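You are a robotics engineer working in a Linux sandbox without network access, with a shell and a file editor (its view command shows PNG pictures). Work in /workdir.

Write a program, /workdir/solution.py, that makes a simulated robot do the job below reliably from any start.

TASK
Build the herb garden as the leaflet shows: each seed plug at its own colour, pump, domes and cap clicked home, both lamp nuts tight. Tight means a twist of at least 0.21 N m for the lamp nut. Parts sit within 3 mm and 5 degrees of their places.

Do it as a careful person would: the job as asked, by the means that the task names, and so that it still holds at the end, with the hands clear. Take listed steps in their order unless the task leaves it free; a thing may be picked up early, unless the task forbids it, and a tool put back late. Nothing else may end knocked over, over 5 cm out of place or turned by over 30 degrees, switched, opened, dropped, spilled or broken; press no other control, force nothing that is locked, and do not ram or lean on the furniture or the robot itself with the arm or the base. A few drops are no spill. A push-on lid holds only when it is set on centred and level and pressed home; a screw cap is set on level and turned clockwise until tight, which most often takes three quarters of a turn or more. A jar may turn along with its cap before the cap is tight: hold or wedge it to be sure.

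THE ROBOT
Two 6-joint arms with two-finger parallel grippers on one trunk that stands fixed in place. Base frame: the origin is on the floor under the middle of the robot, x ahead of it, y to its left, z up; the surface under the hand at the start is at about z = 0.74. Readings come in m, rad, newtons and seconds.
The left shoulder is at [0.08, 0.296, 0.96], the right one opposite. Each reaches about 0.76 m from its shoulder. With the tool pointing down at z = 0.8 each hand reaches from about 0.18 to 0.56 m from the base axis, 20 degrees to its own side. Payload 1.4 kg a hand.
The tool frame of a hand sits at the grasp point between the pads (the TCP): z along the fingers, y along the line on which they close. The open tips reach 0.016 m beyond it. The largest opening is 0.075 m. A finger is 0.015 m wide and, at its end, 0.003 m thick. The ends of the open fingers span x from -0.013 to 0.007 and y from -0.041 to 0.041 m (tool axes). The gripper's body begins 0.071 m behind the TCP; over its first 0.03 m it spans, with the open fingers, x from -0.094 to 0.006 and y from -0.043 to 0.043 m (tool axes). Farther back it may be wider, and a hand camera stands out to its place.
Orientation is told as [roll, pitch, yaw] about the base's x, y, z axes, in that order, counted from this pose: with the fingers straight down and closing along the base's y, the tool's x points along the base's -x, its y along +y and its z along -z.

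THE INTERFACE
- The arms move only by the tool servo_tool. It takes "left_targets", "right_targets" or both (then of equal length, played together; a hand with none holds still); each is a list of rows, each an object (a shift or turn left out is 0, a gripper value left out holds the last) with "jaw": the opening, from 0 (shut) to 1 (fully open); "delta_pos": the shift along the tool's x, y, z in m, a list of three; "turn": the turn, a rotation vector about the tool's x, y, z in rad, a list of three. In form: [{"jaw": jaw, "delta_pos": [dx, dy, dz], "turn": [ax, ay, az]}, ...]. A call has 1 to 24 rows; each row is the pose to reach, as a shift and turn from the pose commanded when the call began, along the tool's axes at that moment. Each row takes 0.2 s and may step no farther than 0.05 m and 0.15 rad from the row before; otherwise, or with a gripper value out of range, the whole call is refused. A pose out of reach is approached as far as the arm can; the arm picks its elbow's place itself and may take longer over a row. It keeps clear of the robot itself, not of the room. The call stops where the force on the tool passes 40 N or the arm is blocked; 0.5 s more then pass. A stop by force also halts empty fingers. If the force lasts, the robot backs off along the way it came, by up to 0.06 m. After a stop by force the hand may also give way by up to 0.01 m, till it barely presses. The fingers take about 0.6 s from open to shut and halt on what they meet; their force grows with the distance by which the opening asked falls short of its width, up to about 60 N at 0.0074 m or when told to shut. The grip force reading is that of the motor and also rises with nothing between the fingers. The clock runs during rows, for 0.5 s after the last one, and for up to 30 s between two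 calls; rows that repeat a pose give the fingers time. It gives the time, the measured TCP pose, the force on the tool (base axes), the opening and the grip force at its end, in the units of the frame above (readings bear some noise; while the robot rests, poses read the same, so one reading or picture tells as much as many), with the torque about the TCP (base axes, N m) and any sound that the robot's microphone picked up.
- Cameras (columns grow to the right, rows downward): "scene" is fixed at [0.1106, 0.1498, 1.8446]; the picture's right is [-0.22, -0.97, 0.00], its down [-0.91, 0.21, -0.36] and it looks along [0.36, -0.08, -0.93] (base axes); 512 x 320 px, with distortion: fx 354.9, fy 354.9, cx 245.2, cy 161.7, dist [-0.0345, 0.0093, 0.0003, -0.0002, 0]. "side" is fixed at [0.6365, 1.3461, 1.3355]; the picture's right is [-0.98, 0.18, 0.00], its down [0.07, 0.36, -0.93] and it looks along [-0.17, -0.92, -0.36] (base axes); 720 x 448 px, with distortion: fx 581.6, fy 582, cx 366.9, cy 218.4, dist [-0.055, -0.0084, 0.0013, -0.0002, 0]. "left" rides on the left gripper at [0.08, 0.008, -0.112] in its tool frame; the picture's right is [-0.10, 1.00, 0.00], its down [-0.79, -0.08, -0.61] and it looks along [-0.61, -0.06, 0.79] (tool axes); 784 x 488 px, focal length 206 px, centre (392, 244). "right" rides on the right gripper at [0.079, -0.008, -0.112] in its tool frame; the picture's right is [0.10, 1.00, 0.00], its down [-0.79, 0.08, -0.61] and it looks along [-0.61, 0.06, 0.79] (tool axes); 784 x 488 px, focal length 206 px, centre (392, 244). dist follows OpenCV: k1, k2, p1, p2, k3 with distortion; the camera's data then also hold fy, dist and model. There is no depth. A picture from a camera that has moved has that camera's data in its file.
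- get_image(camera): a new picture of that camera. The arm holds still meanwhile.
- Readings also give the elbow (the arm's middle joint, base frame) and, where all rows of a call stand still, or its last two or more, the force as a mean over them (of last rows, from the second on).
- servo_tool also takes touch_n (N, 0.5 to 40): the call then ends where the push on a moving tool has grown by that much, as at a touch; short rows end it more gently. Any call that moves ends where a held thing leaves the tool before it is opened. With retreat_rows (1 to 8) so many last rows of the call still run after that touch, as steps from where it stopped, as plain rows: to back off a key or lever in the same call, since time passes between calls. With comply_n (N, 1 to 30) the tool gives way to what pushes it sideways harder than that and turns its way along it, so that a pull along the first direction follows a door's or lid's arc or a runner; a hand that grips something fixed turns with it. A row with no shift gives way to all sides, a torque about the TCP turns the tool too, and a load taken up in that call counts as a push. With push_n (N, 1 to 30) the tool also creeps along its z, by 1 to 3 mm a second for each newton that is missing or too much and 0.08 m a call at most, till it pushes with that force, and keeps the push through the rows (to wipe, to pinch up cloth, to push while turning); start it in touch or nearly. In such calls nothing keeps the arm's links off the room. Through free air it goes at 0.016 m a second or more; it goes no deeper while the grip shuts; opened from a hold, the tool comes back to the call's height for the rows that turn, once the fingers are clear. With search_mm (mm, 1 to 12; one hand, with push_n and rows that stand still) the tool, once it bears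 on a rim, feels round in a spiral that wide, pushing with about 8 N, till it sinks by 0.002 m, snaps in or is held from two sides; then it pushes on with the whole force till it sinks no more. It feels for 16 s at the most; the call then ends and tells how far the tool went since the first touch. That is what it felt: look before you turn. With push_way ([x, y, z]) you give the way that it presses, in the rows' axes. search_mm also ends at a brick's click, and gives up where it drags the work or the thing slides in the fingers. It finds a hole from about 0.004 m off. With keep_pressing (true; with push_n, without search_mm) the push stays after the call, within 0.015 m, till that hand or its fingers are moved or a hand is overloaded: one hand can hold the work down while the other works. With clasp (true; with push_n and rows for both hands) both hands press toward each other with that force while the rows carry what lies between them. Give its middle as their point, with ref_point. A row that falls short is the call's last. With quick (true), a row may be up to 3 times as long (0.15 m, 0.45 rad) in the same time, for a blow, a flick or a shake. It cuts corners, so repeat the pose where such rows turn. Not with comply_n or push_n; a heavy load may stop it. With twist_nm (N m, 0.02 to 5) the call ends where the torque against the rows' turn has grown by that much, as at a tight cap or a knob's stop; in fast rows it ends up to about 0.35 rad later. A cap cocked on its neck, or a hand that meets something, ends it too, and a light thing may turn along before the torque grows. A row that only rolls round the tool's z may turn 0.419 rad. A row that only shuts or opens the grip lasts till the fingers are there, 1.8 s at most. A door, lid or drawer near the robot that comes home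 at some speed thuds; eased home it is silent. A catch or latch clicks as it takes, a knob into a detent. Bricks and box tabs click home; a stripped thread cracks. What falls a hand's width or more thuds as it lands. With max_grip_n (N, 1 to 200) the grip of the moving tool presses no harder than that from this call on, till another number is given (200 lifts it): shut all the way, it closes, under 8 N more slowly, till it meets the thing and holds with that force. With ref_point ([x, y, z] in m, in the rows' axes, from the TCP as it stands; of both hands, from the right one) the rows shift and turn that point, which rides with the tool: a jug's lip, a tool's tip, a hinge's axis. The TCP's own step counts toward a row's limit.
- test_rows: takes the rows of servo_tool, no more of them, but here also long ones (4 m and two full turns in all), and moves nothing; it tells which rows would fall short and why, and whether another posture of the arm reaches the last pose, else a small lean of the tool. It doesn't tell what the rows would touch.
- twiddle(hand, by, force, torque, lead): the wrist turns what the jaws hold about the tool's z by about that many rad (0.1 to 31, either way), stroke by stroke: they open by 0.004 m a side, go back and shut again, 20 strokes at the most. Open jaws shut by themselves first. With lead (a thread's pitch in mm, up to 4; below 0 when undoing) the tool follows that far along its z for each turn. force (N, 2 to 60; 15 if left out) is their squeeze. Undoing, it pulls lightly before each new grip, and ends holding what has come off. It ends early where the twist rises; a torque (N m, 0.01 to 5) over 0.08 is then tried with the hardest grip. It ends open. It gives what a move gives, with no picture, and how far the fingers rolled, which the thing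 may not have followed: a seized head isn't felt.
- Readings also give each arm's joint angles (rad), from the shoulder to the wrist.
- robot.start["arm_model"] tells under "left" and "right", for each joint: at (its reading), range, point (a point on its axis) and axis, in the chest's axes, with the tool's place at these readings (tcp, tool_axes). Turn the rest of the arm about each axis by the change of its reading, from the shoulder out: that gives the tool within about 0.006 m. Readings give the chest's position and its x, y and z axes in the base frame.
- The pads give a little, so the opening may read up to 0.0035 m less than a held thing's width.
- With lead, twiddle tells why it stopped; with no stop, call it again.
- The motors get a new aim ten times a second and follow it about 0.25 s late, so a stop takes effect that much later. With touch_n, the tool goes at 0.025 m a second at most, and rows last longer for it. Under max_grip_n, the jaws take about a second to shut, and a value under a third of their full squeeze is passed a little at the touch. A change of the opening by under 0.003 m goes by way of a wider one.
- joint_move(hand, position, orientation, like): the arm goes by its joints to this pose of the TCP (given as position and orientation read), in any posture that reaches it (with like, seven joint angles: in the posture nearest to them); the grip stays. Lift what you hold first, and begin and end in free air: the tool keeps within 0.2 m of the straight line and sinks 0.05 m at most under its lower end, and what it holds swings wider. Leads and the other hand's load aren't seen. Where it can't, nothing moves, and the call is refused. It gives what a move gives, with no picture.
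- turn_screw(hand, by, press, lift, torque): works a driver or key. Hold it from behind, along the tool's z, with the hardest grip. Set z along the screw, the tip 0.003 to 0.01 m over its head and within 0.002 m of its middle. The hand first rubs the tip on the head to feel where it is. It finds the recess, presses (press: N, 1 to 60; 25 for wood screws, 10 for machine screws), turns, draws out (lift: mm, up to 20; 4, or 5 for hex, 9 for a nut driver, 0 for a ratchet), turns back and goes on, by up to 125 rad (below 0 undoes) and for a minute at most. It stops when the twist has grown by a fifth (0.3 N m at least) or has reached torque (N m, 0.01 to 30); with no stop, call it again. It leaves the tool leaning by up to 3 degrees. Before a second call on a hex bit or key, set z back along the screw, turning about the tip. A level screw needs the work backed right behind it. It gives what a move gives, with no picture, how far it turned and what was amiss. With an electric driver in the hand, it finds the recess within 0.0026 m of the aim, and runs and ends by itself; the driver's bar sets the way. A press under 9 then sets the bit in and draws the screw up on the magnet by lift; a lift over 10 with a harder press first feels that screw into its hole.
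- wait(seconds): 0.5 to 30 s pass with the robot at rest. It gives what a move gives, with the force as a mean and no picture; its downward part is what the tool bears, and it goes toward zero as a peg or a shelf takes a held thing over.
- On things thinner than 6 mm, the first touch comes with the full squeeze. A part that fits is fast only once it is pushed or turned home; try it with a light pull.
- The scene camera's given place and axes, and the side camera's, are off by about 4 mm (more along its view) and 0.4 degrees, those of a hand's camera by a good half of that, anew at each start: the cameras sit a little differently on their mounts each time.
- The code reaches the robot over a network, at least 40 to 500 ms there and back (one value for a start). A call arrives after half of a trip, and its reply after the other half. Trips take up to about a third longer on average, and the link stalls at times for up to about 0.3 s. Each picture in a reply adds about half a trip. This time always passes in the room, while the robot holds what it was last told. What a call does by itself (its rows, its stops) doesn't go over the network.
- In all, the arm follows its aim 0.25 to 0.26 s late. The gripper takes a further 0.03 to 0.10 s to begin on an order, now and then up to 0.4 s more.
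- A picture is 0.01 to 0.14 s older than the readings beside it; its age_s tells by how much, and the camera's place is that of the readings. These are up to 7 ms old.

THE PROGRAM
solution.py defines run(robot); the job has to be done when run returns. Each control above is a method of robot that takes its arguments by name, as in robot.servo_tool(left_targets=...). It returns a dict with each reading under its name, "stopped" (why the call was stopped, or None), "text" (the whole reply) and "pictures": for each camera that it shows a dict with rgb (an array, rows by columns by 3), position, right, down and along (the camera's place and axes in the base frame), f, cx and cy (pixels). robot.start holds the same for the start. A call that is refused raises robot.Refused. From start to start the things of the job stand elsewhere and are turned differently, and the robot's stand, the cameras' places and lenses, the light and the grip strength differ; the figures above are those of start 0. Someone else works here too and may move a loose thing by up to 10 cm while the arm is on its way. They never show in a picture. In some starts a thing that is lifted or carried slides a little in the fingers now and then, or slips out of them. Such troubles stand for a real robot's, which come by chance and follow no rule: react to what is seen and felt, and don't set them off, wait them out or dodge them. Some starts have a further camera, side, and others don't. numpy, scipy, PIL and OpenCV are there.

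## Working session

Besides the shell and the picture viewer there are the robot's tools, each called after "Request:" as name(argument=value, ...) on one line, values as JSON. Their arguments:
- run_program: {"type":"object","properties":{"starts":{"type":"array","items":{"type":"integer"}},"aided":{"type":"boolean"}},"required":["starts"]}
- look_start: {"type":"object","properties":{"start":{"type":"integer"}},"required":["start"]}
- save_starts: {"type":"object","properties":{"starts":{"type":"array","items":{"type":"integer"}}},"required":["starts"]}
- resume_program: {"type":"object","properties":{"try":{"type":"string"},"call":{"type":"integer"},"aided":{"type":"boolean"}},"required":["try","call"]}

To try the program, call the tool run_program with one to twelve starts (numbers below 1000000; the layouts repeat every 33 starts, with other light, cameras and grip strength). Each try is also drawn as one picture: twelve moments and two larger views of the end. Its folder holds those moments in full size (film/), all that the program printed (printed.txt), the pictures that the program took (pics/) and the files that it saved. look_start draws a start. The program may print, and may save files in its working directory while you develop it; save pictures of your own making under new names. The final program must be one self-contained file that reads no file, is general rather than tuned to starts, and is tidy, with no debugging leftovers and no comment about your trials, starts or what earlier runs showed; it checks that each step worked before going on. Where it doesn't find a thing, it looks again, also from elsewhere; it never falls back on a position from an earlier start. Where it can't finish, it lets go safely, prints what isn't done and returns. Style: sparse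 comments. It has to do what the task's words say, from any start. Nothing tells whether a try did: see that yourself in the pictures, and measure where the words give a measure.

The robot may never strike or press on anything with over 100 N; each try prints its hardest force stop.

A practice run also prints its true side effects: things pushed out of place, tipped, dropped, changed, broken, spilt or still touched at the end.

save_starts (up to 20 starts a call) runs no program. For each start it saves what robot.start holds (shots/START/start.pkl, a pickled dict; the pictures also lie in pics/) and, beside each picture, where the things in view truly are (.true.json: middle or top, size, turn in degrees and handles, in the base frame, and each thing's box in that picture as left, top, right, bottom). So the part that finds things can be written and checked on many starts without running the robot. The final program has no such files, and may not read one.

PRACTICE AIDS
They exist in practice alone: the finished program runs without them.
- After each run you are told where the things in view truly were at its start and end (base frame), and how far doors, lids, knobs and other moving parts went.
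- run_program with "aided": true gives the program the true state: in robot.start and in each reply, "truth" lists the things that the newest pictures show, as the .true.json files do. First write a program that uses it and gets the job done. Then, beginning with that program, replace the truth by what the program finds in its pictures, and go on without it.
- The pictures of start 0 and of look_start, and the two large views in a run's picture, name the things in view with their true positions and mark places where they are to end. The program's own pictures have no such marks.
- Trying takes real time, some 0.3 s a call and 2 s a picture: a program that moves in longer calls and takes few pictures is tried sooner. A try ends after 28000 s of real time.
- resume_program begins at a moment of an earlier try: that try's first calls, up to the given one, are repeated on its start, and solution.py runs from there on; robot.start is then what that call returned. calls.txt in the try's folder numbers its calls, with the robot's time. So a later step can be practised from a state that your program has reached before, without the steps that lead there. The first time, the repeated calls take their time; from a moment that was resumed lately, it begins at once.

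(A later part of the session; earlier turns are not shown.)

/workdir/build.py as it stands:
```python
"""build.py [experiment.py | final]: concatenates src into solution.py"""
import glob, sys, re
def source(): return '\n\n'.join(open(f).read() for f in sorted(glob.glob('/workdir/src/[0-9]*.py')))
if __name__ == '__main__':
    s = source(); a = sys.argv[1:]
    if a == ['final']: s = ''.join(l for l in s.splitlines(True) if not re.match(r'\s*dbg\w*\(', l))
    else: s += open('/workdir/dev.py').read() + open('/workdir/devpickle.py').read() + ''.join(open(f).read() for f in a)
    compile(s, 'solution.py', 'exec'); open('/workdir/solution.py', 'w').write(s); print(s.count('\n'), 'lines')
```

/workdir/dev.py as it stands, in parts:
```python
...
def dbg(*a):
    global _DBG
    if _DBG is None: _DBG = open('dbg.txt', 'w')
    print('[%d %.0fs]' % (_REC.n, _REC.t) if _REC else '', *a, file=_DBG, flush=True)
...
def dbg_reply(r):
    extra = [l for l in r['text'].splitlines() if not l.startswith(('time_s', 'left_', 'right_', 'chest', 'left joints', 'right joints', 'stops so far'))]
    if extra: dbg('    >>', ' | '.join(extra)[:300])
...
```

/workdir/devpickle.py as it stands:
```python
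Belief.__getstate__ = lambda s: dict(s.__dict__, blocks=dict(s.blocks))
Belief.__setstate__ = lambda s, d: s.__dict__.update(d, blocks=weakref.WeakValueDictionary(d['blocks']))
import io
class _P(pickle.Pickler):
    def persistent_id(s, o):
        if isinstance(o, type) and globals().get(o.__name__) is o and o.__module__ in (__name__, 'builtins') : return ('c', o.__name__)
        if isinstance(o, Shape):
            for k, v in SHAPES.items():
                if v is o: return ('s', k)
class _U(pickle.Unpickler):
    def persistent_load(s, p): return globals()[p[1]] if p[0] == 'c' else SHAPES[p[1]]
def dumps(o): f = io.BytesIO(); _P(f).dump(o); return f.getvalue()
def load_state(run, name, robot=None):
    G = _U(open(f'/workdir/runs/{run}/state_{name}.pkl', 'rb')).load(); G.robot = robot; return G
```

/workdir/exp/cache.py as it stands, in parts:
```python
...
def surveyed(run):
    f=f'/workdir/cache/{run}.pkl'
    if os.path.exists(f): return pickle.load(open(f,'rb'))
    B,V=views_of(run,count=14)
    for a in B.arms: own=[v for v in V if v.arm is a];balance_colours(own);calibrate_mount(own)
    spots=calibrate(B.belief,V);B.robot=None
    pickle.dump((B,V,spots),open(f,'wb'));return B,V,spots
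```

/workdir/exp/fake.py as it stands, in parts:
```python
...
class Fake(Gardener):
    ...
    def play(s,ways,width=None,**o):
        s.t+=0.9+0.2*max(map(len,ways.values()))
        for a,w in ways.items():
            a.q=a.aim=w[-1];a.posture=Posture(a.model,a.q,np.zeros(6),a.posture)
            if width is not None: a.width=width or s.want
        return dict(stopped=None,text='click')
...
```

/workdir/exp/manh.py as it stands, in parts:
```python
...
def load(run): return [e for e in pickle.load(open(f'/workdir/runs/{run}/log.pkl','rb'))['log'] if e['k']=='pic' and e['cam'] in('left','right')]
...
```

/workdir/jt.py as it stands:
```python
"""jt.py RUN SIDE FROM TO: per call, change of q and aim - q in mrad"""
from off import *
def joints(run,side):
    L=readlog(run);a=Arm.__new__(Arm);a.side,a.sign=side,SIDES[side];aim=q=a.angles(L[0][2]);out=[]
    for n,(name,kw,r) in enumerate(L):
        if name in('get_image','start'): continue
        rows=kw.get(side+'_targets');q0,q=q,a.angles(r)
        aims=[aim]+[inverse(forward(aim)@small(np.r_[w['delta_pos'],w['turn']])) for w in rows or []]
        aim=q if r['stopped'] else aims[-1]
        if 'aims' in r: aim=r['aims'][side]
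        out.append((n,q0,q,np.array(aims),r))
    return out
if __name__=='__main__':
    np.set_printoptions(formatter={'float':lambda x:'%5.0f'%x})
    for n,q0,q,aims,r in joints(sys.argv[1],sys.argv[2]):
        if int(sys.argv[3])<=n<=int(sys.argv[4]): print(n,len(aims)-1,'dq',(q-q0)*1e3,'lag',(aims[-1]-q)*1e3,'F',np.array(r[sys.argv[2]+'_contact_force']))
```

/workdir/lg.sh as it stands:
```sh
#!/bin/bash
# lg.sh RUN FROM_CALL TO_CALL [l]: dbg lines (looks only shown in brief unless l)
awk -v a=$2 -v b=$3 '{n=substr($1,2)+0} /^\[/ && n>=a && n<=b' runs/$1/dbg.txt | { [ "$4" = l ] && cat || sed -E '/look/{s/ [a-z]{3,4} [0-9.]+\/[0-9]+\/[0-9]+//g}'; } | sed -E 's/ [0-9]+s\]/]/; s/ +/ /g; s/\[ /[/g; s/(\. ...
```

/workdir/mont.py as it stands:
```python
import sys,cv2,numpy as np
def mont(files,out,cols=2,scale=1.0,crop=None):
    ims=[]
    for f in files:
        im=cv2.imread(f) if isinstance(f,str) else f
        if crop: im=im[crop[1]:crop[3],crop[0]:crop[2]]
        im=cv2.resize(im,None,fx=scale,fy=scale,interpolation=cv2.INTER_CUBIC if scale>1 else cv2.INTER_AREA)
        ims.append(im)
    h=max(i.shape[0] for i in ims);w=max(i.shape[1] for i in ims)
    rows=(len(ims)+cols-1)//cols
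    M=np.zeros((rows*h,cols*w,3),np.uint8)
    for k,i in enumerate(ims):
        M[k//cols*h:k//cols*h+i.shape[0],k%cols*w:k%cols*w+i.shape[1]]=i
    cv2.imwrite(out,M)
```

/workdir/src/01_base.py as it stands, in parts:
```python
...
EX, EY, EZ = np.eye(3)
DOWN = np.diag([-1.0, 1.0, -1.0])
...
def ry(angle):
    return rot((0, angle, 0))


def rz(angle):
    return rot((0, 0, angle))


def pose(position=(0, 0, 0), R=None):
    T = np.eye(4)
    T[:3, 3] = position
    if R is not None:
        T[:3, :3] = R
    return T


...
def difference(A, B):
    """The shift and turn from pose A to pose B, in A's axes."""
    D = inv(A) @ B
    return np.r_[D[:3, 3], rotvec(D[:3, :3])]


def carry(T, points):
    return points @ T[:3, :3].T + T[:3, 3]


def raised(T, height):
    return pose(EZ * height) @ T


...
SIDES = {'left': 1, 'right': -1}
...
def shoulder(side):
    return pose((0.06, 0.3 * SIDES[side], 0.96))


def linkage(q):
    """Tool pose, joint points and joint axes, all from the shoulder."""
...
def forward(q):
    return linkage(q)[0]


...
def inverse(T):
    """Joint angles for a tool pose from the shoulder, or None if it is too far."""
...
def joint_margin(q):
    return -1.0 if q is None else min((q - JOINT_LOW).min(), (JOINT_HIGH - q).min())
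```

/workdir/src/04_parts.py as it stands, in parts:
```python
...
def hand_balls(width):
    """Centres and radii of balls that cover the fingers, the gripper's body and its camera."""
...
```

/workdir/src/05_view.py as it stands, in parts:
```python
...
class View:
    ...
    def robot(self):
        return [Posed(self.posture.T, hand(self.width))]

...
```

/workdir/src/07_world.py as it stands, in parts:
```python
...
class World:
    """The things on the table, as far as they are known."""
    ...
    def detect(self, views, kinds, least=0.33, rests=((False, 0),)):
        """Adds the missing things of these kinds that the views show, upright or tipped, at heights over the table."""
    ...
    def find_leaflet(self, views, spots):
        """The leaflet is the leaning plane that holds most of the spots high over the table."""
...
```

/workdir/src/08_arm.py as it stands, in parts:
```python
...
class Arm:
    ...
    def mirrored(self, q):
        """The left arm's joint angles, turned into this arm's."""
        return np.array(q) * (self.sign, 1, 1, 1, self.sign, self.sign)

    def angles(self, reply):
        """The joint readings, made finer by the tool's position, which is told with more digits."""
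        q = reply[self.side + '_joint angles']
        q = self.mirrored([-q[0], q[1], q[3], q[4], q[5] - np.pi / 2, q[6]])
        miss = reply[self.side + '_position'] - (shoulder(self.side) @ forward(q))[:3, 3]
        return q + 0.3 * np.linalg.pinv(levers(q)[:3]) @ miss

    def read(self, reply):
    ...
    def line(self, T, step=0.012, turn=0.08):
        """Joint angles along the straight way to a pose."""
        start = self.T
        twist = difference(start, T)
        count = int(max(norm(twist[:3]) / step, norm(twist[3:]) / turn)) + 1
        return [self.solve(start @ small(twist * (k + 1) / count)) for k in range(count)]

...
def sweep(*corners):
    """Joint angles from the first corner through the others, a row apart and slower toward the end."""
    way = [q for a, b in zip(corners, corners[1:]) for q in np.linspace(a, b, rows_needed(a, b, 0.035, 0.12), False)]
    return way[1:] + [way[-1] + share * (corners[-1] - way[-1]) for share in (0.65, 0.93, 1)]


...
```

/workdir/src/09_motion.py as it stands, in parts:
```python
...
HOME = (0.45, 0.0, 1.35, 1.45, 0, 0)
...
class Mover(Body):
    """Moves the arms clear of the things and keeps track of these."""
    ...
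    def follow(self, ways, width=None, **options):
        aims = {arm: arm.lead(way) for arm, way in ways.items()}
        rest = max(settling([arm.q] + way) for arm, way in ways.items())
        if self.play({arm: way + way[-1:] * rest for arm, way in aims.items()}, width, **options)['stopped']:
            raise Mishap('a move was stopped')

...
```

```bash
cd /workdir
./lg.sh 022_start68 192 203 | tr '\n' ';'; echo; ./lg.sh 022_start68 229 240 | tr '\n' ';'; echo;  ./lg.sh 022_start68 23 39 | tr '\n' ';'; echo; ./lg.sh 022_start72 101 135 | tr '\n' ';' | cut -c1-900; echo; ./lg.sh 022_start35 23 50 | grep -v found | tr '\n' ';'; echo; grep -n chive runs/022_start35/dbg.txt | head -5; grep -o "chiv [0-9./]*" runs/022_start35/dbg.txt | tr '\n' ' ' | cut -c1-300; grep -E "found|leafl" runs/022_start41/dbg.txt | cut -c9-70 | tr '\n' ';'
```

```text
[192] look l DECK 0.79/226/5 BASKET 0.96/58/0;[192] in seat [-0.17 -1.26 0.38] [-0.16 -0.04];[192] SAVED thyme basket;[192] pick basket left lean 30 cost 1.4 [0.32 0.37 0.74 ];[194] look l BASKET 0.93/105/5;[195] >> left hand out of reach, approached as far as the arm can: row 3 (row 3: the arm would meet the robot's body; short by 0.00 m and 0.0 rad);[195] approach [1.23 1.24 -4.87];[196] >> left hand out of reach, approached as far as the arm can: row 4 (row 4: the arm would meet the robot's body; short by 0.00 m and 0.0 rad);[196] approach [3.09 -0.50 -5.49];[197] approach [1.62 -0.17 -5.36];[198] approach [0.94 0.41 -5.17];[199] approach [1.44 -0.02 -5.29];[201] gripped basket [-4.20];[203] sought basket 0.32 0.33 [-7.42 -0.20 -0.09 -2.31 14.12 -0.78];[203] look l BASKET 0.32/97/9;[203] MISHAP chive basket the basket is not where it should be;
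[231] look l BASKET 0.93/104/5;[232] approach [1.62 0.66 -10.11];[233] approach [1.52 0.91 -5.72 ];[234] approach [2.08 0.58 -5.34];[235] approach [1.87 0.37 -4.72];[236] approach [2.64 0.22 -5.78];[238] gripped basket [-0.90];[240] sought basket 0.32 0.37 [-7.74 -1.31 5.07 -1.1 11.22 19.67];[240] look l BASKET 0.32/96/1;[240] MISHAP chive basket the basket is not where it should be;
[23] found bar [0.3 0.00 0.73] 0.76 1;[23] found deck [0.50 0.26 0.73] 0.67 0;[23] found tank [0.51 -0.01 0.74 ] 0.69 1;[23] leaflet [0.72 -0.06 0.74 ] [0.00 0.00 0. 0. 0. 0.00] 0.76;[23] found rack [0.45 -0.27 0.73] 0.50 0;[23] found stand [0.60 -0.47 0.73] 0.64 0;[23] found dome [0.40 -0.34 0.74 ] 0.89 0;[23] found dome [0.51 -0.39 0.74 ] 0.89 0;[23] found dome [0.36 -0.43 0.74 ] 0.88 0;[23] found dome [0.64 -0.36 0.74 ] 0.87 0;[23] found nut [0.42 -0.05 0.74 ] 0.68 0;[23] found basket [0.64 0.12 0.74 ] 0.65 0;[23] found basket [0.77 0.35 0.74] 0.64 0;[23] found dill [0.66 -0.24 0.74 ] 0.63 0;[23] found chive [0.37 -0.18 0.74 ] 0.63 0;[23] found cap [0.39 0.02 0.74 ] 0.62 0;[23] found basket [0.32 0.37 0.74 ] 0.57 0;[23] found basil [0.42 -0.27 0.74] 0.56 0;[23] found pump [0.39 0.08 0.74 ] 0.54 0;[23] found thyme [0.47 -0.22 0.74 ] 0.49 0;[23] found basket [0.43 0.44 0.74 ] 0.49 0;[23] found nut [0.38 -0.13 0.74 ] 0.47 0;[23] SAVED survey;[23] end holds [10, 10];[23] tank goal [0.42 -0. 0.74] -90.0 [10, 10];[23] pick chive right lean 10 cost 0.0 [0.37 -0.18 0.74 ];[26] look r CHIVE 0.95/88/1;[27] approach [0.69 -0.15 0.47];[28] gripped chive [1.70];[30] look r CHIVE 0.96/75/1;[30] in hand [0.35 -0.03 -0.86 0.35 0.78 -0.16];[30] set down chive [0.45 -0.47 0.74 ];[32] look r CHIVE 0.81/74/0;[33] approach [-1.10 -0.82 -0.86];[36] look r CHIVE 0.95/86/1;[36] pick pump left lean 10 cost 0.8 [0.39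 0.08 0.74 ];[39] sought pump 0.04 0.05 [0.79 -2.05 -0.04 -2.67 -4.30 1.29];[39] look l PUMP 0.04/79/2;[39] MISHAP tank the pump is not where it should be;
[101] look r TANK 0.86/235/7;[101] tank [0.98 8.34 0.08 0.04 -0.01 -0.09];[101] SAVED tank;[101] pick deck left lean 10 cost 0.3 [0.48 0.26 0.74 ];[104] sought deck 0.02 0.05 [-0.08 -3.47 -3.71 -1.60 2.27 0.93];[104] look l DECK 0.02/289/1;[104] MISHAP deck the deck is not where it should be;[128] sought deck 0.05 0.18 [-0.62 31.06 0.01 0.12 -0.3 -0.90];[128] sought deck 0.09 0.10 [3.27 5.32 -1.8 1.01 0.79 -0.97];[128] sought deck 0.14 0.29 [1.66 30.72 0.93 0.43 0.42 -0.52];[128] gone deck;[128] found deck [0.56 0.29 0.73] 0.70 0;[128] TOUR missing [];[128] pick deck left lean 10 cost 0.4 [0.56 0.29 0.74 ];[131] look l DECK 0.86/329/5;[132] approach [0.56 -0.82 -0.96];[133] gripped deck [0.59];[135] sought deck 0.27 0.28 [-1.17 0.74 -1.59 3.74 -1.04 -0.16];[135] look l DECK 0.27/322/7;[135] MISHAP deck the deck is not where it should be;

[23] leaflet [0.72 -0.06 0.74 ] [0.00 -0.00 0. 0. 0. 0. ] 0.74;[23] SAVED survey;[23] end holds [10, 10];[23] tank goal [0.42 -0. 0.74] -90.0 [10, 10];[23] pick chive right lean 10 cost 0.0 [0.37 -0.18 0.74 ];[26] look r CHIVE 0.96/88/2;[27] approach [2.83 1.16 1.64];[28] approach [0.39 0.45 1.40];[29] gripped chive [2.10];[31] look r CHIVE 0.96/81/0;[31] in hand [0.25 -0.03 0.19 0.10 0.17 -0.07];[31] set down chive [0.30 -0.11 0.75];[33] look r CHIVE 0.82/79/2;[34] approach [3.81 2.86 -0.11];[37] look r CHIVE 0.95/75/0;[37] pick pump left lean 10 cost 0.8 [0.39 0.08 0.74 ];[40] look l PUMP 0.78/85/2;[41] approach [1.75 -0.9 0.64];[42] approach [1.48 -0.17 0.89 ];[43] gripped pump [-0.59];[45] look l PUMP 0.90/68/1;[45] in hand [1.16 0.01 -0.00 0.12 -0.13 -0.24];[45] set down pump [0.29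 0.11 0.75];[47] look l PUMP 0.93/68/0;[48] approach [1.36 -1.25 0.19];
16:[23 35s] found chive [ 0.372 -0.186  0.74 ] 0.60 0
27:[23 35s] pick chive right lean 10 cost 0.0 [ 0.372 -0.186  0.74 ]
31:[29 69s] gripped chive [2.100000000000001]
34:[31 71s] set down chive [ 0.302 -0.117  0.756]
1048:[997 1734s]     sought chive 0.14 0.33 [ 7.406 -3.797 -0.922  2.853 -7.827 29.669]
chiv 0.92/109/18 chiv 0.93/88/6 chiv 0.94/147/20 chiv 0.94/146/9 chiv 0.00/6/0 chiv 0.11/61/4 
 found deck [0.378 0.294 0.733] 0.58 1; found tank [0.532 0.011 0.739] 0.67 0; leaflet [0.656 0.003 0.74 ] [-0.004 -0.008  0.     0.     0. ; found rack [ 0.62  -0.081  0.729] 0.49 1; found stand [ 0.389 -0.412  0.74 ] 0.63 0; found dome [ 0.331 -0.309  0.741] 0.87 0; found dome [ 0.661 -0.29   0.739] 0.85 0; found dome [ 0.437 -0.3    0.74 ] 0.83 0; found dome [ 0.26  -0.334  0.741] 0.66 0; found cap [0.359 0.082 0.74 ] 0.61 0; found basket [0.386 0.496 0.74 ] 0.60 0; found pump [0.323 0.156 0.74 ] 0.60 0; found basket [0.404 0.427 0.74 ] 0.59 0; found nut [ 0.37  -0.033  0.74 ] 0.59 0; found dill [ 0.545 -0.249  0.745] 0.56 0; found basil [ 0.373 -0.14   0.74 ] 0.55 0; found nut [ 0.315 -0.03   0.74 ] 0.53 0; found basket [0.469 0.406 0.739] 0.50 0; found thyme [ 0.435 -0.226  0.746] 0.44 0; found basket [0.276 0.498 0.74 ] 0.42 0; found chive [ 0.257 -0.254  0.748] 0.60 86;
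```

```bash
cd /workdir
grep -h "out of reach" runs/022*/dbg.txt | cut -c1-200 | sed -E 's/^\[[0-9]+ [0-9]+s\]//' | sort | uniq -c | sort -rn | head; cat > q_.py <<'EOF'
from jt import *
for run in sorted(glob.glob('/workdir/runs/0[12]*')):
    run=run.split('/')[-1]
    if run<'012': continue
    for side in SIDES:
        try: J=joints(run,side)
        except Exception as e: continue
        for n,q0,q,aims,r in J:
            if side+' hand out of reach' in r['text']:
                T=shoulder(side)@forward(aims[-1]);P=carry(shoulder(side),linkage(aims[-1])[1])
                print(run,n,side,aims[-1].round(2),'tcp',T[:3,3].round(3),'cam',carry(T,np.array([.08,0,-.116])).round(3),'j4',P[3].round(3),r['text'].split('out of reach')[1][40:110].split(':')[-1])
EOF
python q_.py | head -20; python see.py 022_start68 194 203:basket:90 240:basket:90; cp v/a.png v/b.png; python see.py 022_start72 131 135
```

```text
      2      >> left hand out of reach, approached as far as the arm can: row 4 (row 4: the arm would meet the robot's body; short by 0.004 m and 0.0 rad)
      2      >> left hand out of reach, approached as far as the arm can: row 3 (row 3: the arm would meet the robot's body; short by 0.005 m and 0.0 rad)
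      1      >> right hand out of reach, approached as far as the arm can: row 1 (row 1: joint 4 at its end (1 is at the shoulder); short by 0.032 m and 0.052 rad)
      1      >> right hand out of reach, approached as far as the arm can: row 1 (row 1: joint 4 at its end (1 is at the shoulder); short by 0.03 m and 0.105 rad)
      1      >> left hand out of reach, approached as far as the arm can: row 3 (row 3: joint 4 at its end (1 is at the shoulder); short by 0.038 m and 0.052 rad)
      1      >> left hand out of reach, approached as far as the arm can: row 2 (row 2: joint 4 at its end (1 is at the shoulder); short by 0.033 m and 0.035 rad)
      1      >> left hand out of reach, approached as far as the arm can: row 1 (row 1: joint 4 at its end (1 is at the shoulder); short by 0.047 m and 0.052 rad)
      1      >> left hand out of reach, approached as far as the arm can: row 1 (row 1: joint 4 at its end (1 is at the shoulder); short by 0.041 m and 0.035 rad)
      1      >> left hand out of reach, approached as far as the arm can: row 1 (row 1: joint 4 at its end (1 is at the shoulder); short by 0.037 m and 0.035 rad)
      1      >> left hand out of reach, approached as far as the arm can: row 1 (row 1: joint 4 at its end (1 is at the shoulder); short by 0.036 m and 0.035 rad) | right hand out of reach, approach
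012_start10 53 left [-0.6  -0.07  2.03  0.5  -0.13 -0.14] tcp [0.357 0.079 0.974] cam [0.261 0.176 1.011] j4 [0.267 0.158 1.187]  the arm would meet the other arm; short by 0.012 m and 0.105
012_start10 55 left [-0.76  0.13  1.63  1.33 -0.71 -1.49] tcp [0.236 0.03  1.005] cam [0.324 0.134 1.041] j4 [0.283 0.089 1.234]  joint 4 at its end (1 is at the shoulder); short by 0.01 m a
012_start10 52 right [0.77 0.22 1.6  1.32 0.01 1.58] tcp [ 0.326 -0.1    0.974] cam [ 0.384 -0.157  1.089] j4 [ 0.297 -0.069  1.215]  the arm would meet the other arm; short by 0.001 m and 0.105
012_start4 53 left [-0.6  -0.07  2.03  0.5  -0.13 -0.14] tcp [0.357 0.079 0.974] cam [0.261 0.175 1.012] j4 [0.267 0.158 1.187]  the arm would meet the other arm; short by 0.012 m and 0.105
012_start4 55 left [-0.76  0.13  1.63  1.33 -0.71 -1.49] tcp [0.236 0.03  1.005] cam [0.324 0.134 1.041] j4 [0.283 0.089 1.234]  joint 4 at its end (1 is at the shoulder); short by 0.009 m 
012_start4 52 right [0.77 0.22 1.6  1.32 0.01 1.58] tcp [ 0.326 -0.1    0.974] cam [ 0.384 -0.157  1.089] j4 [ 0.297 -0.069  1.215]  the arm would meet the other arm; short by 0.0 m and 0.087 r
022_start68 195 left [ 0.3   0.01  2.71 -0.12 -0.03 -0.08] tcp [0.313 0.375 0.796] cam [0.188 0.348 0.855] j4 [0.231 0.352 1.025]  the arm would meet the robot's body; short by 0.005 m and 0.
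022_start68 196 left [ 0.29  0.02  2.71 -0.13 -0.02 -0.07] tcp [0.313 0.374 0.794] cam [0.188 0.346 0.853] j4 [0.231 0.351 1.023]  the arm would meet the robot's body; short by 0.004 m and 0.
022_start68 285 left [ 0.69  0.49  1.06  1.45 -0.29 -0.91] tcp [0.375 0.54  1.014] cam [0.267 0.573 1.099] j4 [0.359 0.546 1.259]  joint 4 at its end (1 is at the shoulder); short by 0.012 m 
022_start68 288 left [ 0.41  0.72  0.71  1.34 -0.13 -0.91] tcp [0.505 0.507 1.016] cam [0.397 0.545 1.098] j4 [0.453 0.47  1.253]  joint 4 at its end (1 is at the shoulder); short by 0.041 m 
022_start68 291 left [-0.16  0.72  0.71  1.34 -0.23  0.42] tcp [0.52  0.17  1.022] cam [0.409 0.182 1.108] j4 [0.483 0.232 1.253]  joint 4 at its end (1 is at the shoulder); short by 0.029 m 
022_start68 294 left [-0.72  0.74  0.72  1.19  0.26 -0.41] tcp [0.482 0.011 1.02 ] cam [0.391 0.092 1.092] j4 [0.387 0.014 1.242]  joint 4 at its end (1 is at the shoulder); short by 0.03 m a
022_start68 297 left [-0.62  0.43  1.24  1.39  0.11  0.91] tcp [0.355 0.071 0.991] cam [0.263 0.042 1.095] j4 [0.369 0.08  1.236]  joint 4 at its end (1 is at the shoulder); short by 0.022 m 
022_start68 300 left [0.05 0.16 1.55 1.04 0.01 0.01] tcp [0.422 0.32  1.005] cam [0.305 0.312 1.083] j4 [0.373 0.316 1.244]  joint 4 at its end (1 is at the shoulder); short by 0.036 m 
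022_start68 304 left [ 0.29 -0.12  2.68  0.    0.   -0.06] tcp [0.317 0.379 0.826] cam [0.19  0.346 0.879] j4 [0.226 0.349 1.051]  joint 4 at its end (1 is at the shoulder); short by 0.037 m 
022_start68 306 left [ 0.22 -0.18  2.47  0.35  0.04 -0.05] tcp [0.325 0.369 0.873] cam [0.202 0.34  0.936] j4 [0.252 0.343 1.104]  joint 4 at its end (1 is at the shoulder); short by 0.047 m 
022_start68 313 left [ 0.24 -0.08  2.65  0.04  0.04 -0.05] tcp [0.318 0.372 0.822] cam [0.193 0.34  0.881] j4 [0.237 0.343 1.051]  joint 4 at its end (1 is at the shoulder); short by 0.038 m 
022_start68 320 left [ 0.13  0.12  1.39  1.33 -0.07 -0.1 ] tcp [0.38  0.333 1.054] cam [0.269 0.335 1.14 ] j4 [0.35  0.337 1.296]  joint 4 at its end (1 is at the shoulder); short by 0.033 m 
022_start68 321 left [ 0.11  0.36  0.98  1.5  -0.09 -0.11] tcp [0.426 0.329 1.08 ] cam [0.315 0.336 1.165] j4 [0.395 0.336 1.322]  joint 4 at its end (1 is at the shoulder); short by 0.026 m 
022_start68 358 left [ 0.3   0.01  2.71 -0.13 -0.03 -0.06] tcp [0.317 0.375 0.797] cam [0.191 0.345 0.854] j4 [0.231 0.352 1.025]  the arm would meet the robot's body; short by 0.005 m and 0.
```

View /workdir/v/a.png

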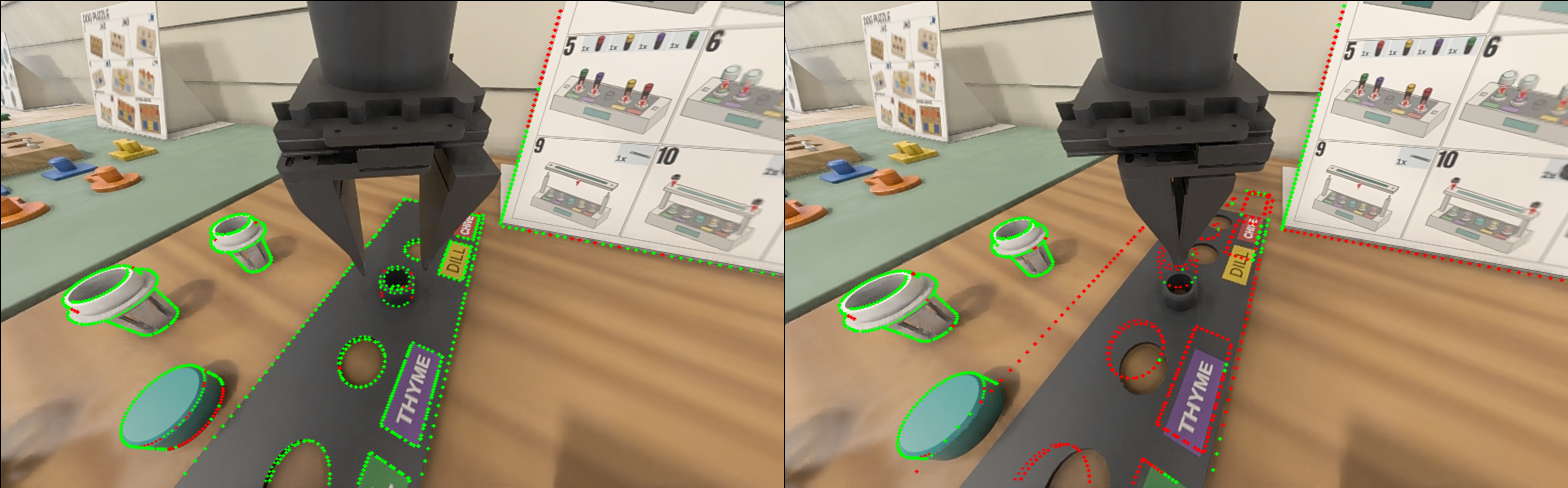

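```bash
cd /workdir && cat > exp/e6.py <<'EOF'

def main(robot):
    B = Mover(robot); rng = np.random.default_rng(int(os.getcwd().rsplit('start', 1)[1]))
    B.follow({a: sweep(a.q, a.mirrored(HOME)) for a in B.arms})
    out = []
    for a in B.arms:
        n = 0
        while n < 250:
            T = pose(rng.uniform((0.18, -0.15, 0.75), (0.38, 0.62, 0.9)) * (1, a.sign, 1), rz(rng.uniform(-2, 2)) @ ry(-rng.uniform(-0.5, 1.1)) @ DOWN)
            q = inverse(inv(shoulder(a.side)) @ T)
            if joint_margin(q) < 0.05 or min(carry(T, hand_balls(0.05)[:, :3])[:, 0]) > 0.23: continue
            n += 1
            way = np.linspace(a.command, q, 8)[1:]
            steps = [difference(forward(a.command), forward(p)).tolist() for p in way]
            try: r = robot.test_rows(**{a.side + '_targets': [dict(delta_pos=s[:3], turn=s[3:]) for s in steps]})
            except robot.Refused as e: dbg('refused', e); continue
            out.append((a.side, way, r['text']))
    pickle.dump(out, open('body.pkl', 'wb'))
    a = B.left
    def lose():
        bad = np.array([0.3, 0.01, 2.71, -0.12, -0.03, -0.08]); T = raised(pose((-0.02, 0, 0)) @ forward(bad), 0.03)
        r = B.play({a: sweep(a.q, inverse(T))})
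        return r
    r = lose()
    try:
        r = robot.joint_move(hand='left', position=r['left_position'], orientation=r['left_orientation'], like=r['left_joint angles'])
        dbg('jm', (a.angles(r) - a.q) * 1000, r['time_s']); dbg_reply(r)
    except robot.Refused as e: dbg('refused', e)
    a.command = a.aim = a.posture.q; a.read(r)
    B.follow({a: sweep(a.q, a.mirrored(HOME))}); dbg('home', (a.q - HOME) * 1000)
    for k in range(4):
        r = robot.servo_tool(left_targets=[dict(delta_pos=[0, 0, 0.005 * (-1) ** k * j]) for j in (1, 2)], touch_n=0.5); dbg('touch', r['stopped'], r['left_contact_force'])
EOF
python build.py exp/e6.py
```

```text
2224 lines
```

Request:
run_program(starts=[10])

```text
start 10: the program ran to its end; ended at 35 s after 510 calls; force stops 0; side effects: none; picture: runs/023_start10/film.png
truly, at the start (base frame, m): garden tank middle [0.547, 0.045, 0.775], turned -86.0 degrees; pod deck middle [0.52, 0.337, 0.751], turned -8.0 degrees; pod basket middle [0.578, 0.532, 0.764], turned -51.0 degrees; basil seed plug middle [0.478, -0.178, 0.77], turned 129.0 degrees; pod basket middle [0.38, 0.51, 0.764], turned -70.0 degrees; thyme seed plug middle [0.545, -0.231, 0.776], turned -88.0 degrees; pod basket middle [0.498, 0.464, 0.764], turned 171.0 degrees; dill seed plug middle [0.674, -0.088, 0.77], turned 8.0 degrees; pod basket middle [0.734, 0.425, 0.764], turned -160.0 degrees; chive seed plug middle [0.379, -0.24, 0.776], turned 63.0 degrees; lamp bar middle [0.358, 0.02, 0.748], turned 90.0 degrees; lamp post middle [0.431, -0.413, 0.835], turned -97.0 degrees; lamp post middle [0.514, -0.424, 0.835], turned -97.0 degrees; water pump middle [0.429, 0.163, 0.758], turned -67.0 degrees; pod dome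 middle [0.405, -0.331, 0.758], turned -105.0 degrees; pod dome middle [0.489, -0.34, 0.758], turned 84.0 degrees
truly, at the end (base frame, m): garden tank middle [0.547, 0.045, 0.775], turned -86.0 degrees; pod deck middle [0.52, 0.337, 0.751], turned -8.0 degrees; pod basket middle [0.578, 0.532, 0.764], turned -51.0 degrees; basil seed plug middle [0.478, -0.178, 0.77], turned 129.0 degrees; pod basket middle [0.38, 0.51, 0.764], turned -70.0 degrees; thyme seed plug middle [0.545, -0.231, 0.776], turned -88.0 degrees; pod basket middle [0.498, 0.464, 0.764], turned 171.0 degrees; dill seed plug middle [0.674, -0.088, 0.77], turned 8.0 degrees; pod basket middle [0.734, 0.425, 0.764], turned -160.0 degrees; chive seed plug middle [0.379, -0.24, 0.776], turned 63.0 degrees; lamp bar middle [0.358, 0.02, 0.748], turned 90.0 degrees; lamp post middle [0.431, -0.413, 0.835], turned -97.0 degrees; lamp post middle [0.514, -0.424, 0.835], turned -97.0 degrees; water pump middle [0.429, 0.163, 0.758], turned -67.0 degrees; pod dome middle [0.405, -0.331, 0.758], turned -105.0 degrees; pod dome middle [0.489, -0.34, 0.758], turned 84.0 degrees
```

```bash
cd /workdir; cat runs/023_start10/dbg.txt | cut -c1-260 | tail -12; cat > q_.py <<'EOF'
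from off import *
import re,collections
D=pickle.load(open('runs/023_start10/body.pkl','rb'))
print(collections.Counter(re.sub(r'[\d.]+','N',t)[:110] for _,_,t in D).most_common(6))
import matplotlib
EOF
python q_.py 2>&1 | cut -c1-1200
```

```text
[505 28s] jm [-2.984  0.369  0.286 -7.355 -2.196 -1.391] 28.2
[506 31s] home [ 2.113  2.003  7.972 -2.028  2.07  -3.43 ]
[507 32s] touch stopped in row 2 (left hand): the force on the tool changed by as much as was asked; the commanded pose now lies on the row's line, as far along as the tool got [-0.8, -1.0, -0.8]
[508 33s] touch stopped in row 2 (left hand): the force on the tool changed by as much as was asked; the commanded pose now lies on the row's line, as far along as the tool got [-0.1, -0.1, 0.2]
[509 34s] touch stopped in row 2 (left hand): the force on the tool changed by as much as was asked; the commanded pose now lies on the row's line, as far along as the tool got [0.3, -0.8, -0.6]
[510 35s] touch stopped in row 2 (left hand): the force on the tool changed by as much as was asked; the commanded pose now lies on the row's line, as far along as the tool got [0.1, 0.2, 0.7]
[510 35s] cpu 1.690836387
[('every row is in reach', 412), ("left hand would fall short: row N (row N: the arm would meet the robot's body; short by N m and N rad; no clea", 39), ("right hand would fall short: row N (row N: the arm would meet the robot's body; short by N m and N rad; no cle", 37), ("right hand would fall short: row N, N (row N: the arm would meet the robot's body; short by N m and N rad; no ", 6), ("left hand would fall short: row N, N (row N: the arm would meet the robot's body; short by N m and N rad; no c", 5), ("right hand would fall short: row N, N, N (row N: the arm would meet the robot's body; short by N m and N rad; ",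 1)]
Traceback (most recent call last):
  File "/workdir/q_.py", line 5, in <module>
    import matplotlib
ModuleNotFoundError: No module named 'matplotlib'
```

```bash
cd /workdir && cat > q_.py <<'EOF'
from off import *
D=pickle.load(open('runs/023_start10/body.pkl','rb'))
im=np.full((500,1300,3),255,np.uint8)
for side,way,t in D:
    bad='short' in t;q=way[-1];T=shoulder(side)@forward(q);b=hand_balls(0.05);P=carry(T,b[:,:3]);k=np.argmin(P[:,0]-b[:,3]);p=P[k]-EX*b[k,3];p[1]*=SIDES[side]
    col=(0,0,255) if bad else (0,160,0)
    for u,v in ((200+p[1]*900,450-(p[0]-0.03)*2000),(850+(p[0]-0.03)*2000,450-(p[2]-0.72)*1000)): cv2.circle(im,(int(u),int(v)),4,col,-1 if k==0 else 1)
    if bad and (p[0]>0.165 or k): print(side[0],q.round(2),p.round(3),k,t.split('short by')[-1][:8])
for y in np.arange(-2,7)/10: cv2.putText(im,str(y),(int(190+y*900),490),0,0.5,0)
for x in (0.05,0.1,0.15,0.2): cv2.putText(im,str(x),(0,int(455-(x-0.03)*2000)),0,0.5,0);cv2.putText(im,str(x),(int(840+(x-0.03)*2000),490),0,0.5,0)
for z in (0.8,0.9,1.0,1.1): cv2.putText(im,str(z),(810,int(455-(z-0.72)*1000)),0,0.5,0)
cv2.imwrite('v/a.png',im)
EOF
python q_.py | head -20
```

```text
l [ 1.3  -0.46  2.78  0.86 -1.03 -1.62] [0.033 0.422 1.012] 6  0.005 m
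l [-0.45 -0.16  2.74  0.54 -0.06 -1.12] [0.156 0.273 0.855] 245  0.022 m
l [-0.16 -0.53  2.64  1.02 -0.04  1.64] [0.132 0.228 0.926] 246  0.004 m
l [0.89 0.2  2.57 0.35 0.02 0.62] [0.147 0.425 0.822] 246  0.019 m
l [-1.17  0.3   2.43  0.55  1.09  1.73] [0.095 0.067 0.949] 6  0.013 m
l [-1.42  0.56  2.17 -0.22  0.95  0.83] [ 0.054 -0.048  0.936] 6  0.004 m
l [-1.15  0.24  2.34  0.16  0.88  1.08] [0.12  0.031 0.985] 6  0.047 m
l [0.04 0.03 2.78 0.33 0.54 1.58] [0.171 0.382 0.851] 230  0.007 m
l [-0.76  0.22  2.65 -0.09 -0.7  -1.04] [0.144 0.058 0.884] 7  0.028 m
l [ 0.94  0.27  2.9  -0.98  0.14  0.1 ] [0.132 0.448 0.938] 6  0.019 m
l [-0.12 -0.39  2.7   0.94  0.3   1.91] [0.131 0.352 0.923] 17  0.027 m
l [-0.62  0.23  2.64  0.28  0.01 -1.31] [0.167 0.152 0.841] 8  0.011 m
l [-1.07  0.04  2.27  0.5  -0.26 -0.64] [ 0.131 -0.021  0.956] 7  0.021 m
l [-0.98  0.56  2.2   0.56  0.08 -0.42] [0.165 0.117 0.805] 245  0.015 m
l [-1.19  0.33  2.6  -0.63  0.76  0.55] [0.101 0.054 0.944] 6  0.046 m
l [-1.22  0.55  1.93  0.33 -0.2  -0.53] [ 0.127 -0.129  0.876] 7  0.049 m
l [-0.28  0.03  2.63  0.64 -0.93 -1.77] [0.148 0.16  0.936] 7  0.019 m
l [-1.22  0.42  1.84  1.06  0.09 -0.47] [ 0.129 -0.044  0.929] 8  0.021 m
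l [-1.03  0.4   2.37 -0.01 -0.25 -0.56] [ 0.157 -0.018  0.834] 229  0.021 m
l [-1.46  0.35  2.38 -0.35  0.63  0.54] [ 0.04  -0.002  0.97 ] 6  0.015 m
```

View /workdir/v/a.png

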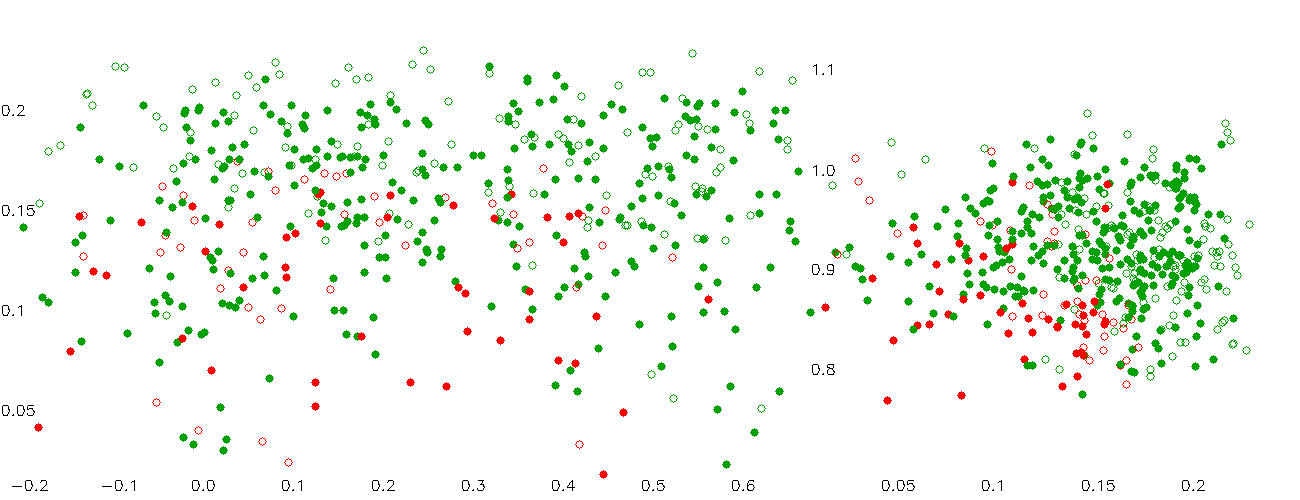

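```bash
cd /workdir && cat > q_.py <<'EOF'
from off import *
D=pickle.load(open('runs/023_start10/body.pkl','rb'))
b=hand_balls(0.05);P=np.array([carry(shoulder(s)@forward(w[-1]),b[:,:3]) for s,w,t in D]);bad=np.array(['short' in t for s,w,t in D])
R=[]
for X,Z,Y,X2 in itertools.product((0.17,0.175,0.18,0.185),(0.87,0.88,0.89,0.9,0.92,0.95),(0.48,0.5,0.55,1),(0.06,0.1,0.12,0.14)):
    x=P[...,0]-b[:,3];z=P[...,2]-b[:,3];y=abs(P[...,1])-b[:,3]
    hit=(((x<X)&(z<Z)|(x<X2))&(y<Y)).any(1)
    R.append(((bad&~hit).sum(),(hit&~bad).sum(),X,Z,Y,X2))
for m in (0,1,2,3): print(sorted(r for r in R if r[0]==m)[:2])
EOF
python q_.py; cat exp/det.py exp/cache.py; python - <<'EOF'
import cv2,numpy as np,glob
from mont import mont
fs=sorted(glob.glob('/workdir/runs/022_start41/pics/*.png'))
print([f.split('/')[-1] for f in fs[:22]])
mont([cv2.imread(f) for f in fs if f.split('/')[-1] in('000_scene.png','019_left.png','008_right.png','016_left.png')],'/workdir/v/a.png',2)
EOF
```

```text
[(np.int64(0), np.int64(105), 0.175, 0.87, 0.48, 0.12), (np.int64(0), np.int64(110), 0.175, 0.87, 0.5, 0.12)]
[(np.int64(1), np.int64(140), 0.175, 0.9, 0.48, 0.1), (np.int64(1), np.int64(145), 0.175, 0.9, 0.5, 0.1)]
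[(np.int64(2), np.int64(89), 0.175, 0.87, 0.48, 0.1), (np.int64(2), np.int64(91), 0.17, 0.87, 0.48, 0.12)]
[(np.int64(3), np.int64(116), 0.175, 0.89, 0.48, 0.06), (np.int64(3), np.int64(118), 0.17, 0.9, 0.48, 0.1)]
import sys;sys.path.insert(0,'/workdir')
import off
from off import *
from cache import surveyed
log=[];off.dbg=lambda *a:log.append(a)
if '-v' in sys.argv: off.dbg2=print;sys.argv.remove('-v')
ims=[]
for run in sys.argv[1:]:
    B,V,spots=surveyed(run);t0=t1=time.process_time();W=World(B.belief,V);log.clear();W.survey(V,spots)
    print(run,len(spots),'t %.1f %.1f'%(t1-t0,time.process_time()-t1),'missing',[k for k in KINDS if W.missing(k)],' '.join(l[1][:4]+l[3][1:] for l in log if l[0]=='found'))
    P=[];Q=[];N=[]
    for k,T,t in true_things(int(run.split('start')[1])):
        c=W.all(k)
        if c: f=min(c,key=lambda f:norm(f.middle-t['centre']));P.append(f.middle);Q.append(t['centre']);N.append((k,wrap(yaw_of(f.T)/DEG-t['yaw'],SYMMETRY[k]) if k in SYMMETRY else 0))
    P=np.array(P);Q=np.array(Q);A=cv2.estimateAffinePartial2D(P[:,:2]*1000,Q[:,:2]*1000)[0];E=np.c_[P[:,:2]*1000@A[:,:2].T+A[:,2],P[:,2]*1000]-Q*1000
    print('  scale %.4f'%np.hypot(*A[0,:2]),'rms',np.median(abs(E),0).round(1),[(k,e.round(1).tolist(),round(y)) for (k,y),e in zip(N,E) if norm(e)>2 or abs(y)>2])
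    ims.append(overlay(V[1],W.scene(),1.6,(100,0,700,320)))
mont(ims[:6],'v/a.png',2)
"""calibrated surveys, pickled"""
import sys;sys.path.insert(0,'/workdir')
import off, os
from off import *
def surveyed(run):
    f=f'/workdir/cache/{run}.pkl'
    if os.path.exists(f): return pickle.load(open(f,'rb'))
    B,V=views_of(run,count=14)
    for a in B.arms: own=[v for v in V if v.arm is a];balance_colours(own);calibrate_mount(own)
    spots=calibrate(B.belief,V);B.robot=None
    pickle.dump((B,V,spots),open(f,'wb'));return B,V,spots
['000_left.png', '000_right.png', '000_scene.png', '000_side.png', '001_left.png', '002_right.png', '004_left.png', '005_right.png', '008_left.png', '009_right.png', '011_left.png', '012_right.png', '015_left.png', '016_right.png', '019_left.png', '020_right.png', '022_left.png', '023_right.png', '026_left.png', '027_right.png', '030_left.png', '031_right.png']
```

View /workdir/v/a.png

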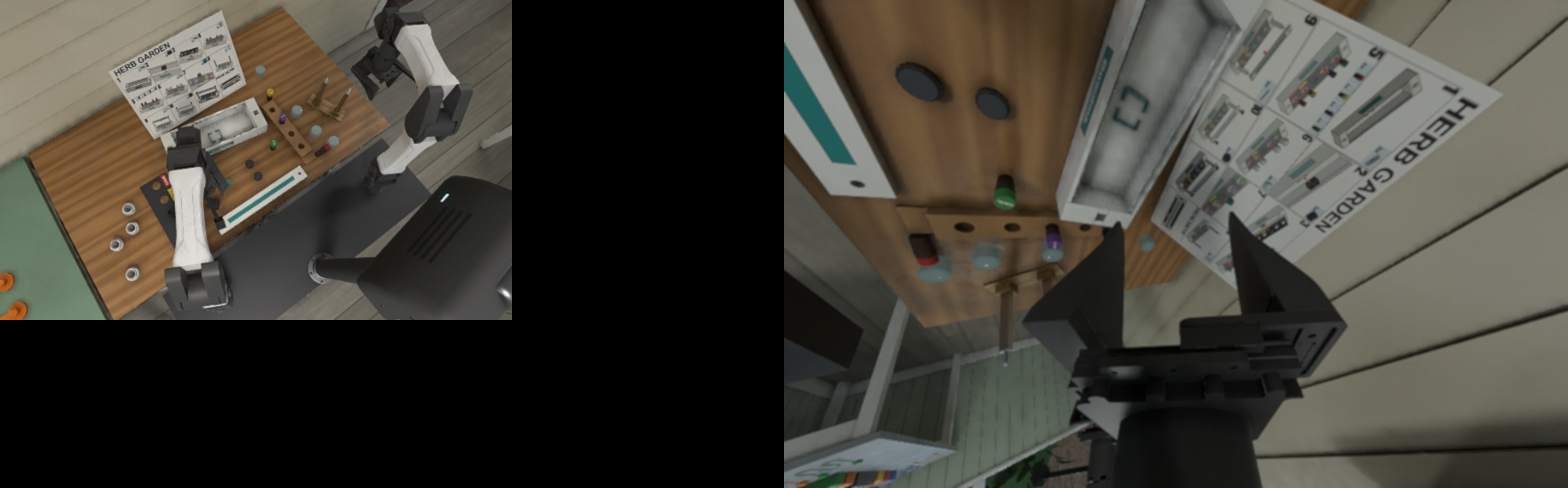

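```bash
cd /workdir
cat > q_.py <<'EOF'
import sys;sys.path[:0]=['/workdir/exp']
import off
from off import *
from cache import surveyed
off.dbg2=print
B,V,spots=surveyed('022_start41');W=World(B.belief,V);print(W.bounds,len(spots),[a.balance for a in B.arms], np.median(spots[abs(spots[:,2]-0.74)<0.03,2]))
for k in ('bar','deck','tank'): W.detect(V,[k])
W.find_leaflet(V,spots);W.detect(V,['rack'])
EOF
python q_.py | cut -c1-90 | awk 'NR<8 || /found|leaf/ || (/rack/ && c++<10)'
```

```text
[[ 0.255 -0.545]
 [ 0.86   0.6  ]] 1846 [array([1.4943, 1.5   , 1.5349], dtype=float32), array([0.8609, 0.9
bar [0.255 0.08 ] 0.12010213
    bar [0.2541 0.0872 0.7415] support 0.08 alike 0.22 amount 1204
bar [0.275 0.085] 0.1077719
    bar [0.2762 0.0887 0.7393] support 0.08 alike 0.17 amount 1338
deck [0.37 0.29] 0.66022366
found deck [0.3781 0.2937 0.7326] 0.58 1
found tank [0.5318 0.0108 0.739 ] 0.67 0
leaflet [0.6556 0.0031 0.74  ] [-0.0043 -0.0076  0.      0.      0.      0.0055] 0.7553054
rack [ 0.405 -0.225] 0.61267805
    rack [ 0.4035 -0.2255  0.7395] support 0.73 alike 0.75 amount 457
rack [ 0.285 -0.225] 0.45822877
    rack [ 0.2837 -0.2246  0.7399] support 0.54 alike 0.73 amount 439
rack [ 0.345 -0.225] 0.44238672
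    rack [ 0.3429 -0.2255  0.7398] support 0.56 alike 0.74 amount 468
rack [ 0.465 -0.225] 0.40468007
    rack [ 0.4637 -0.2259  0.7396] support 0.62 alike 0.71 amount 448
rack [ 0.625 -0.085] 0.3351591
    rack [ 0.6206 -0.0835  0.7289] support 0.72 alike 0.80 amount 345
found rack [ 0.6206 -0.0835  0.7289] 0.48 1
```

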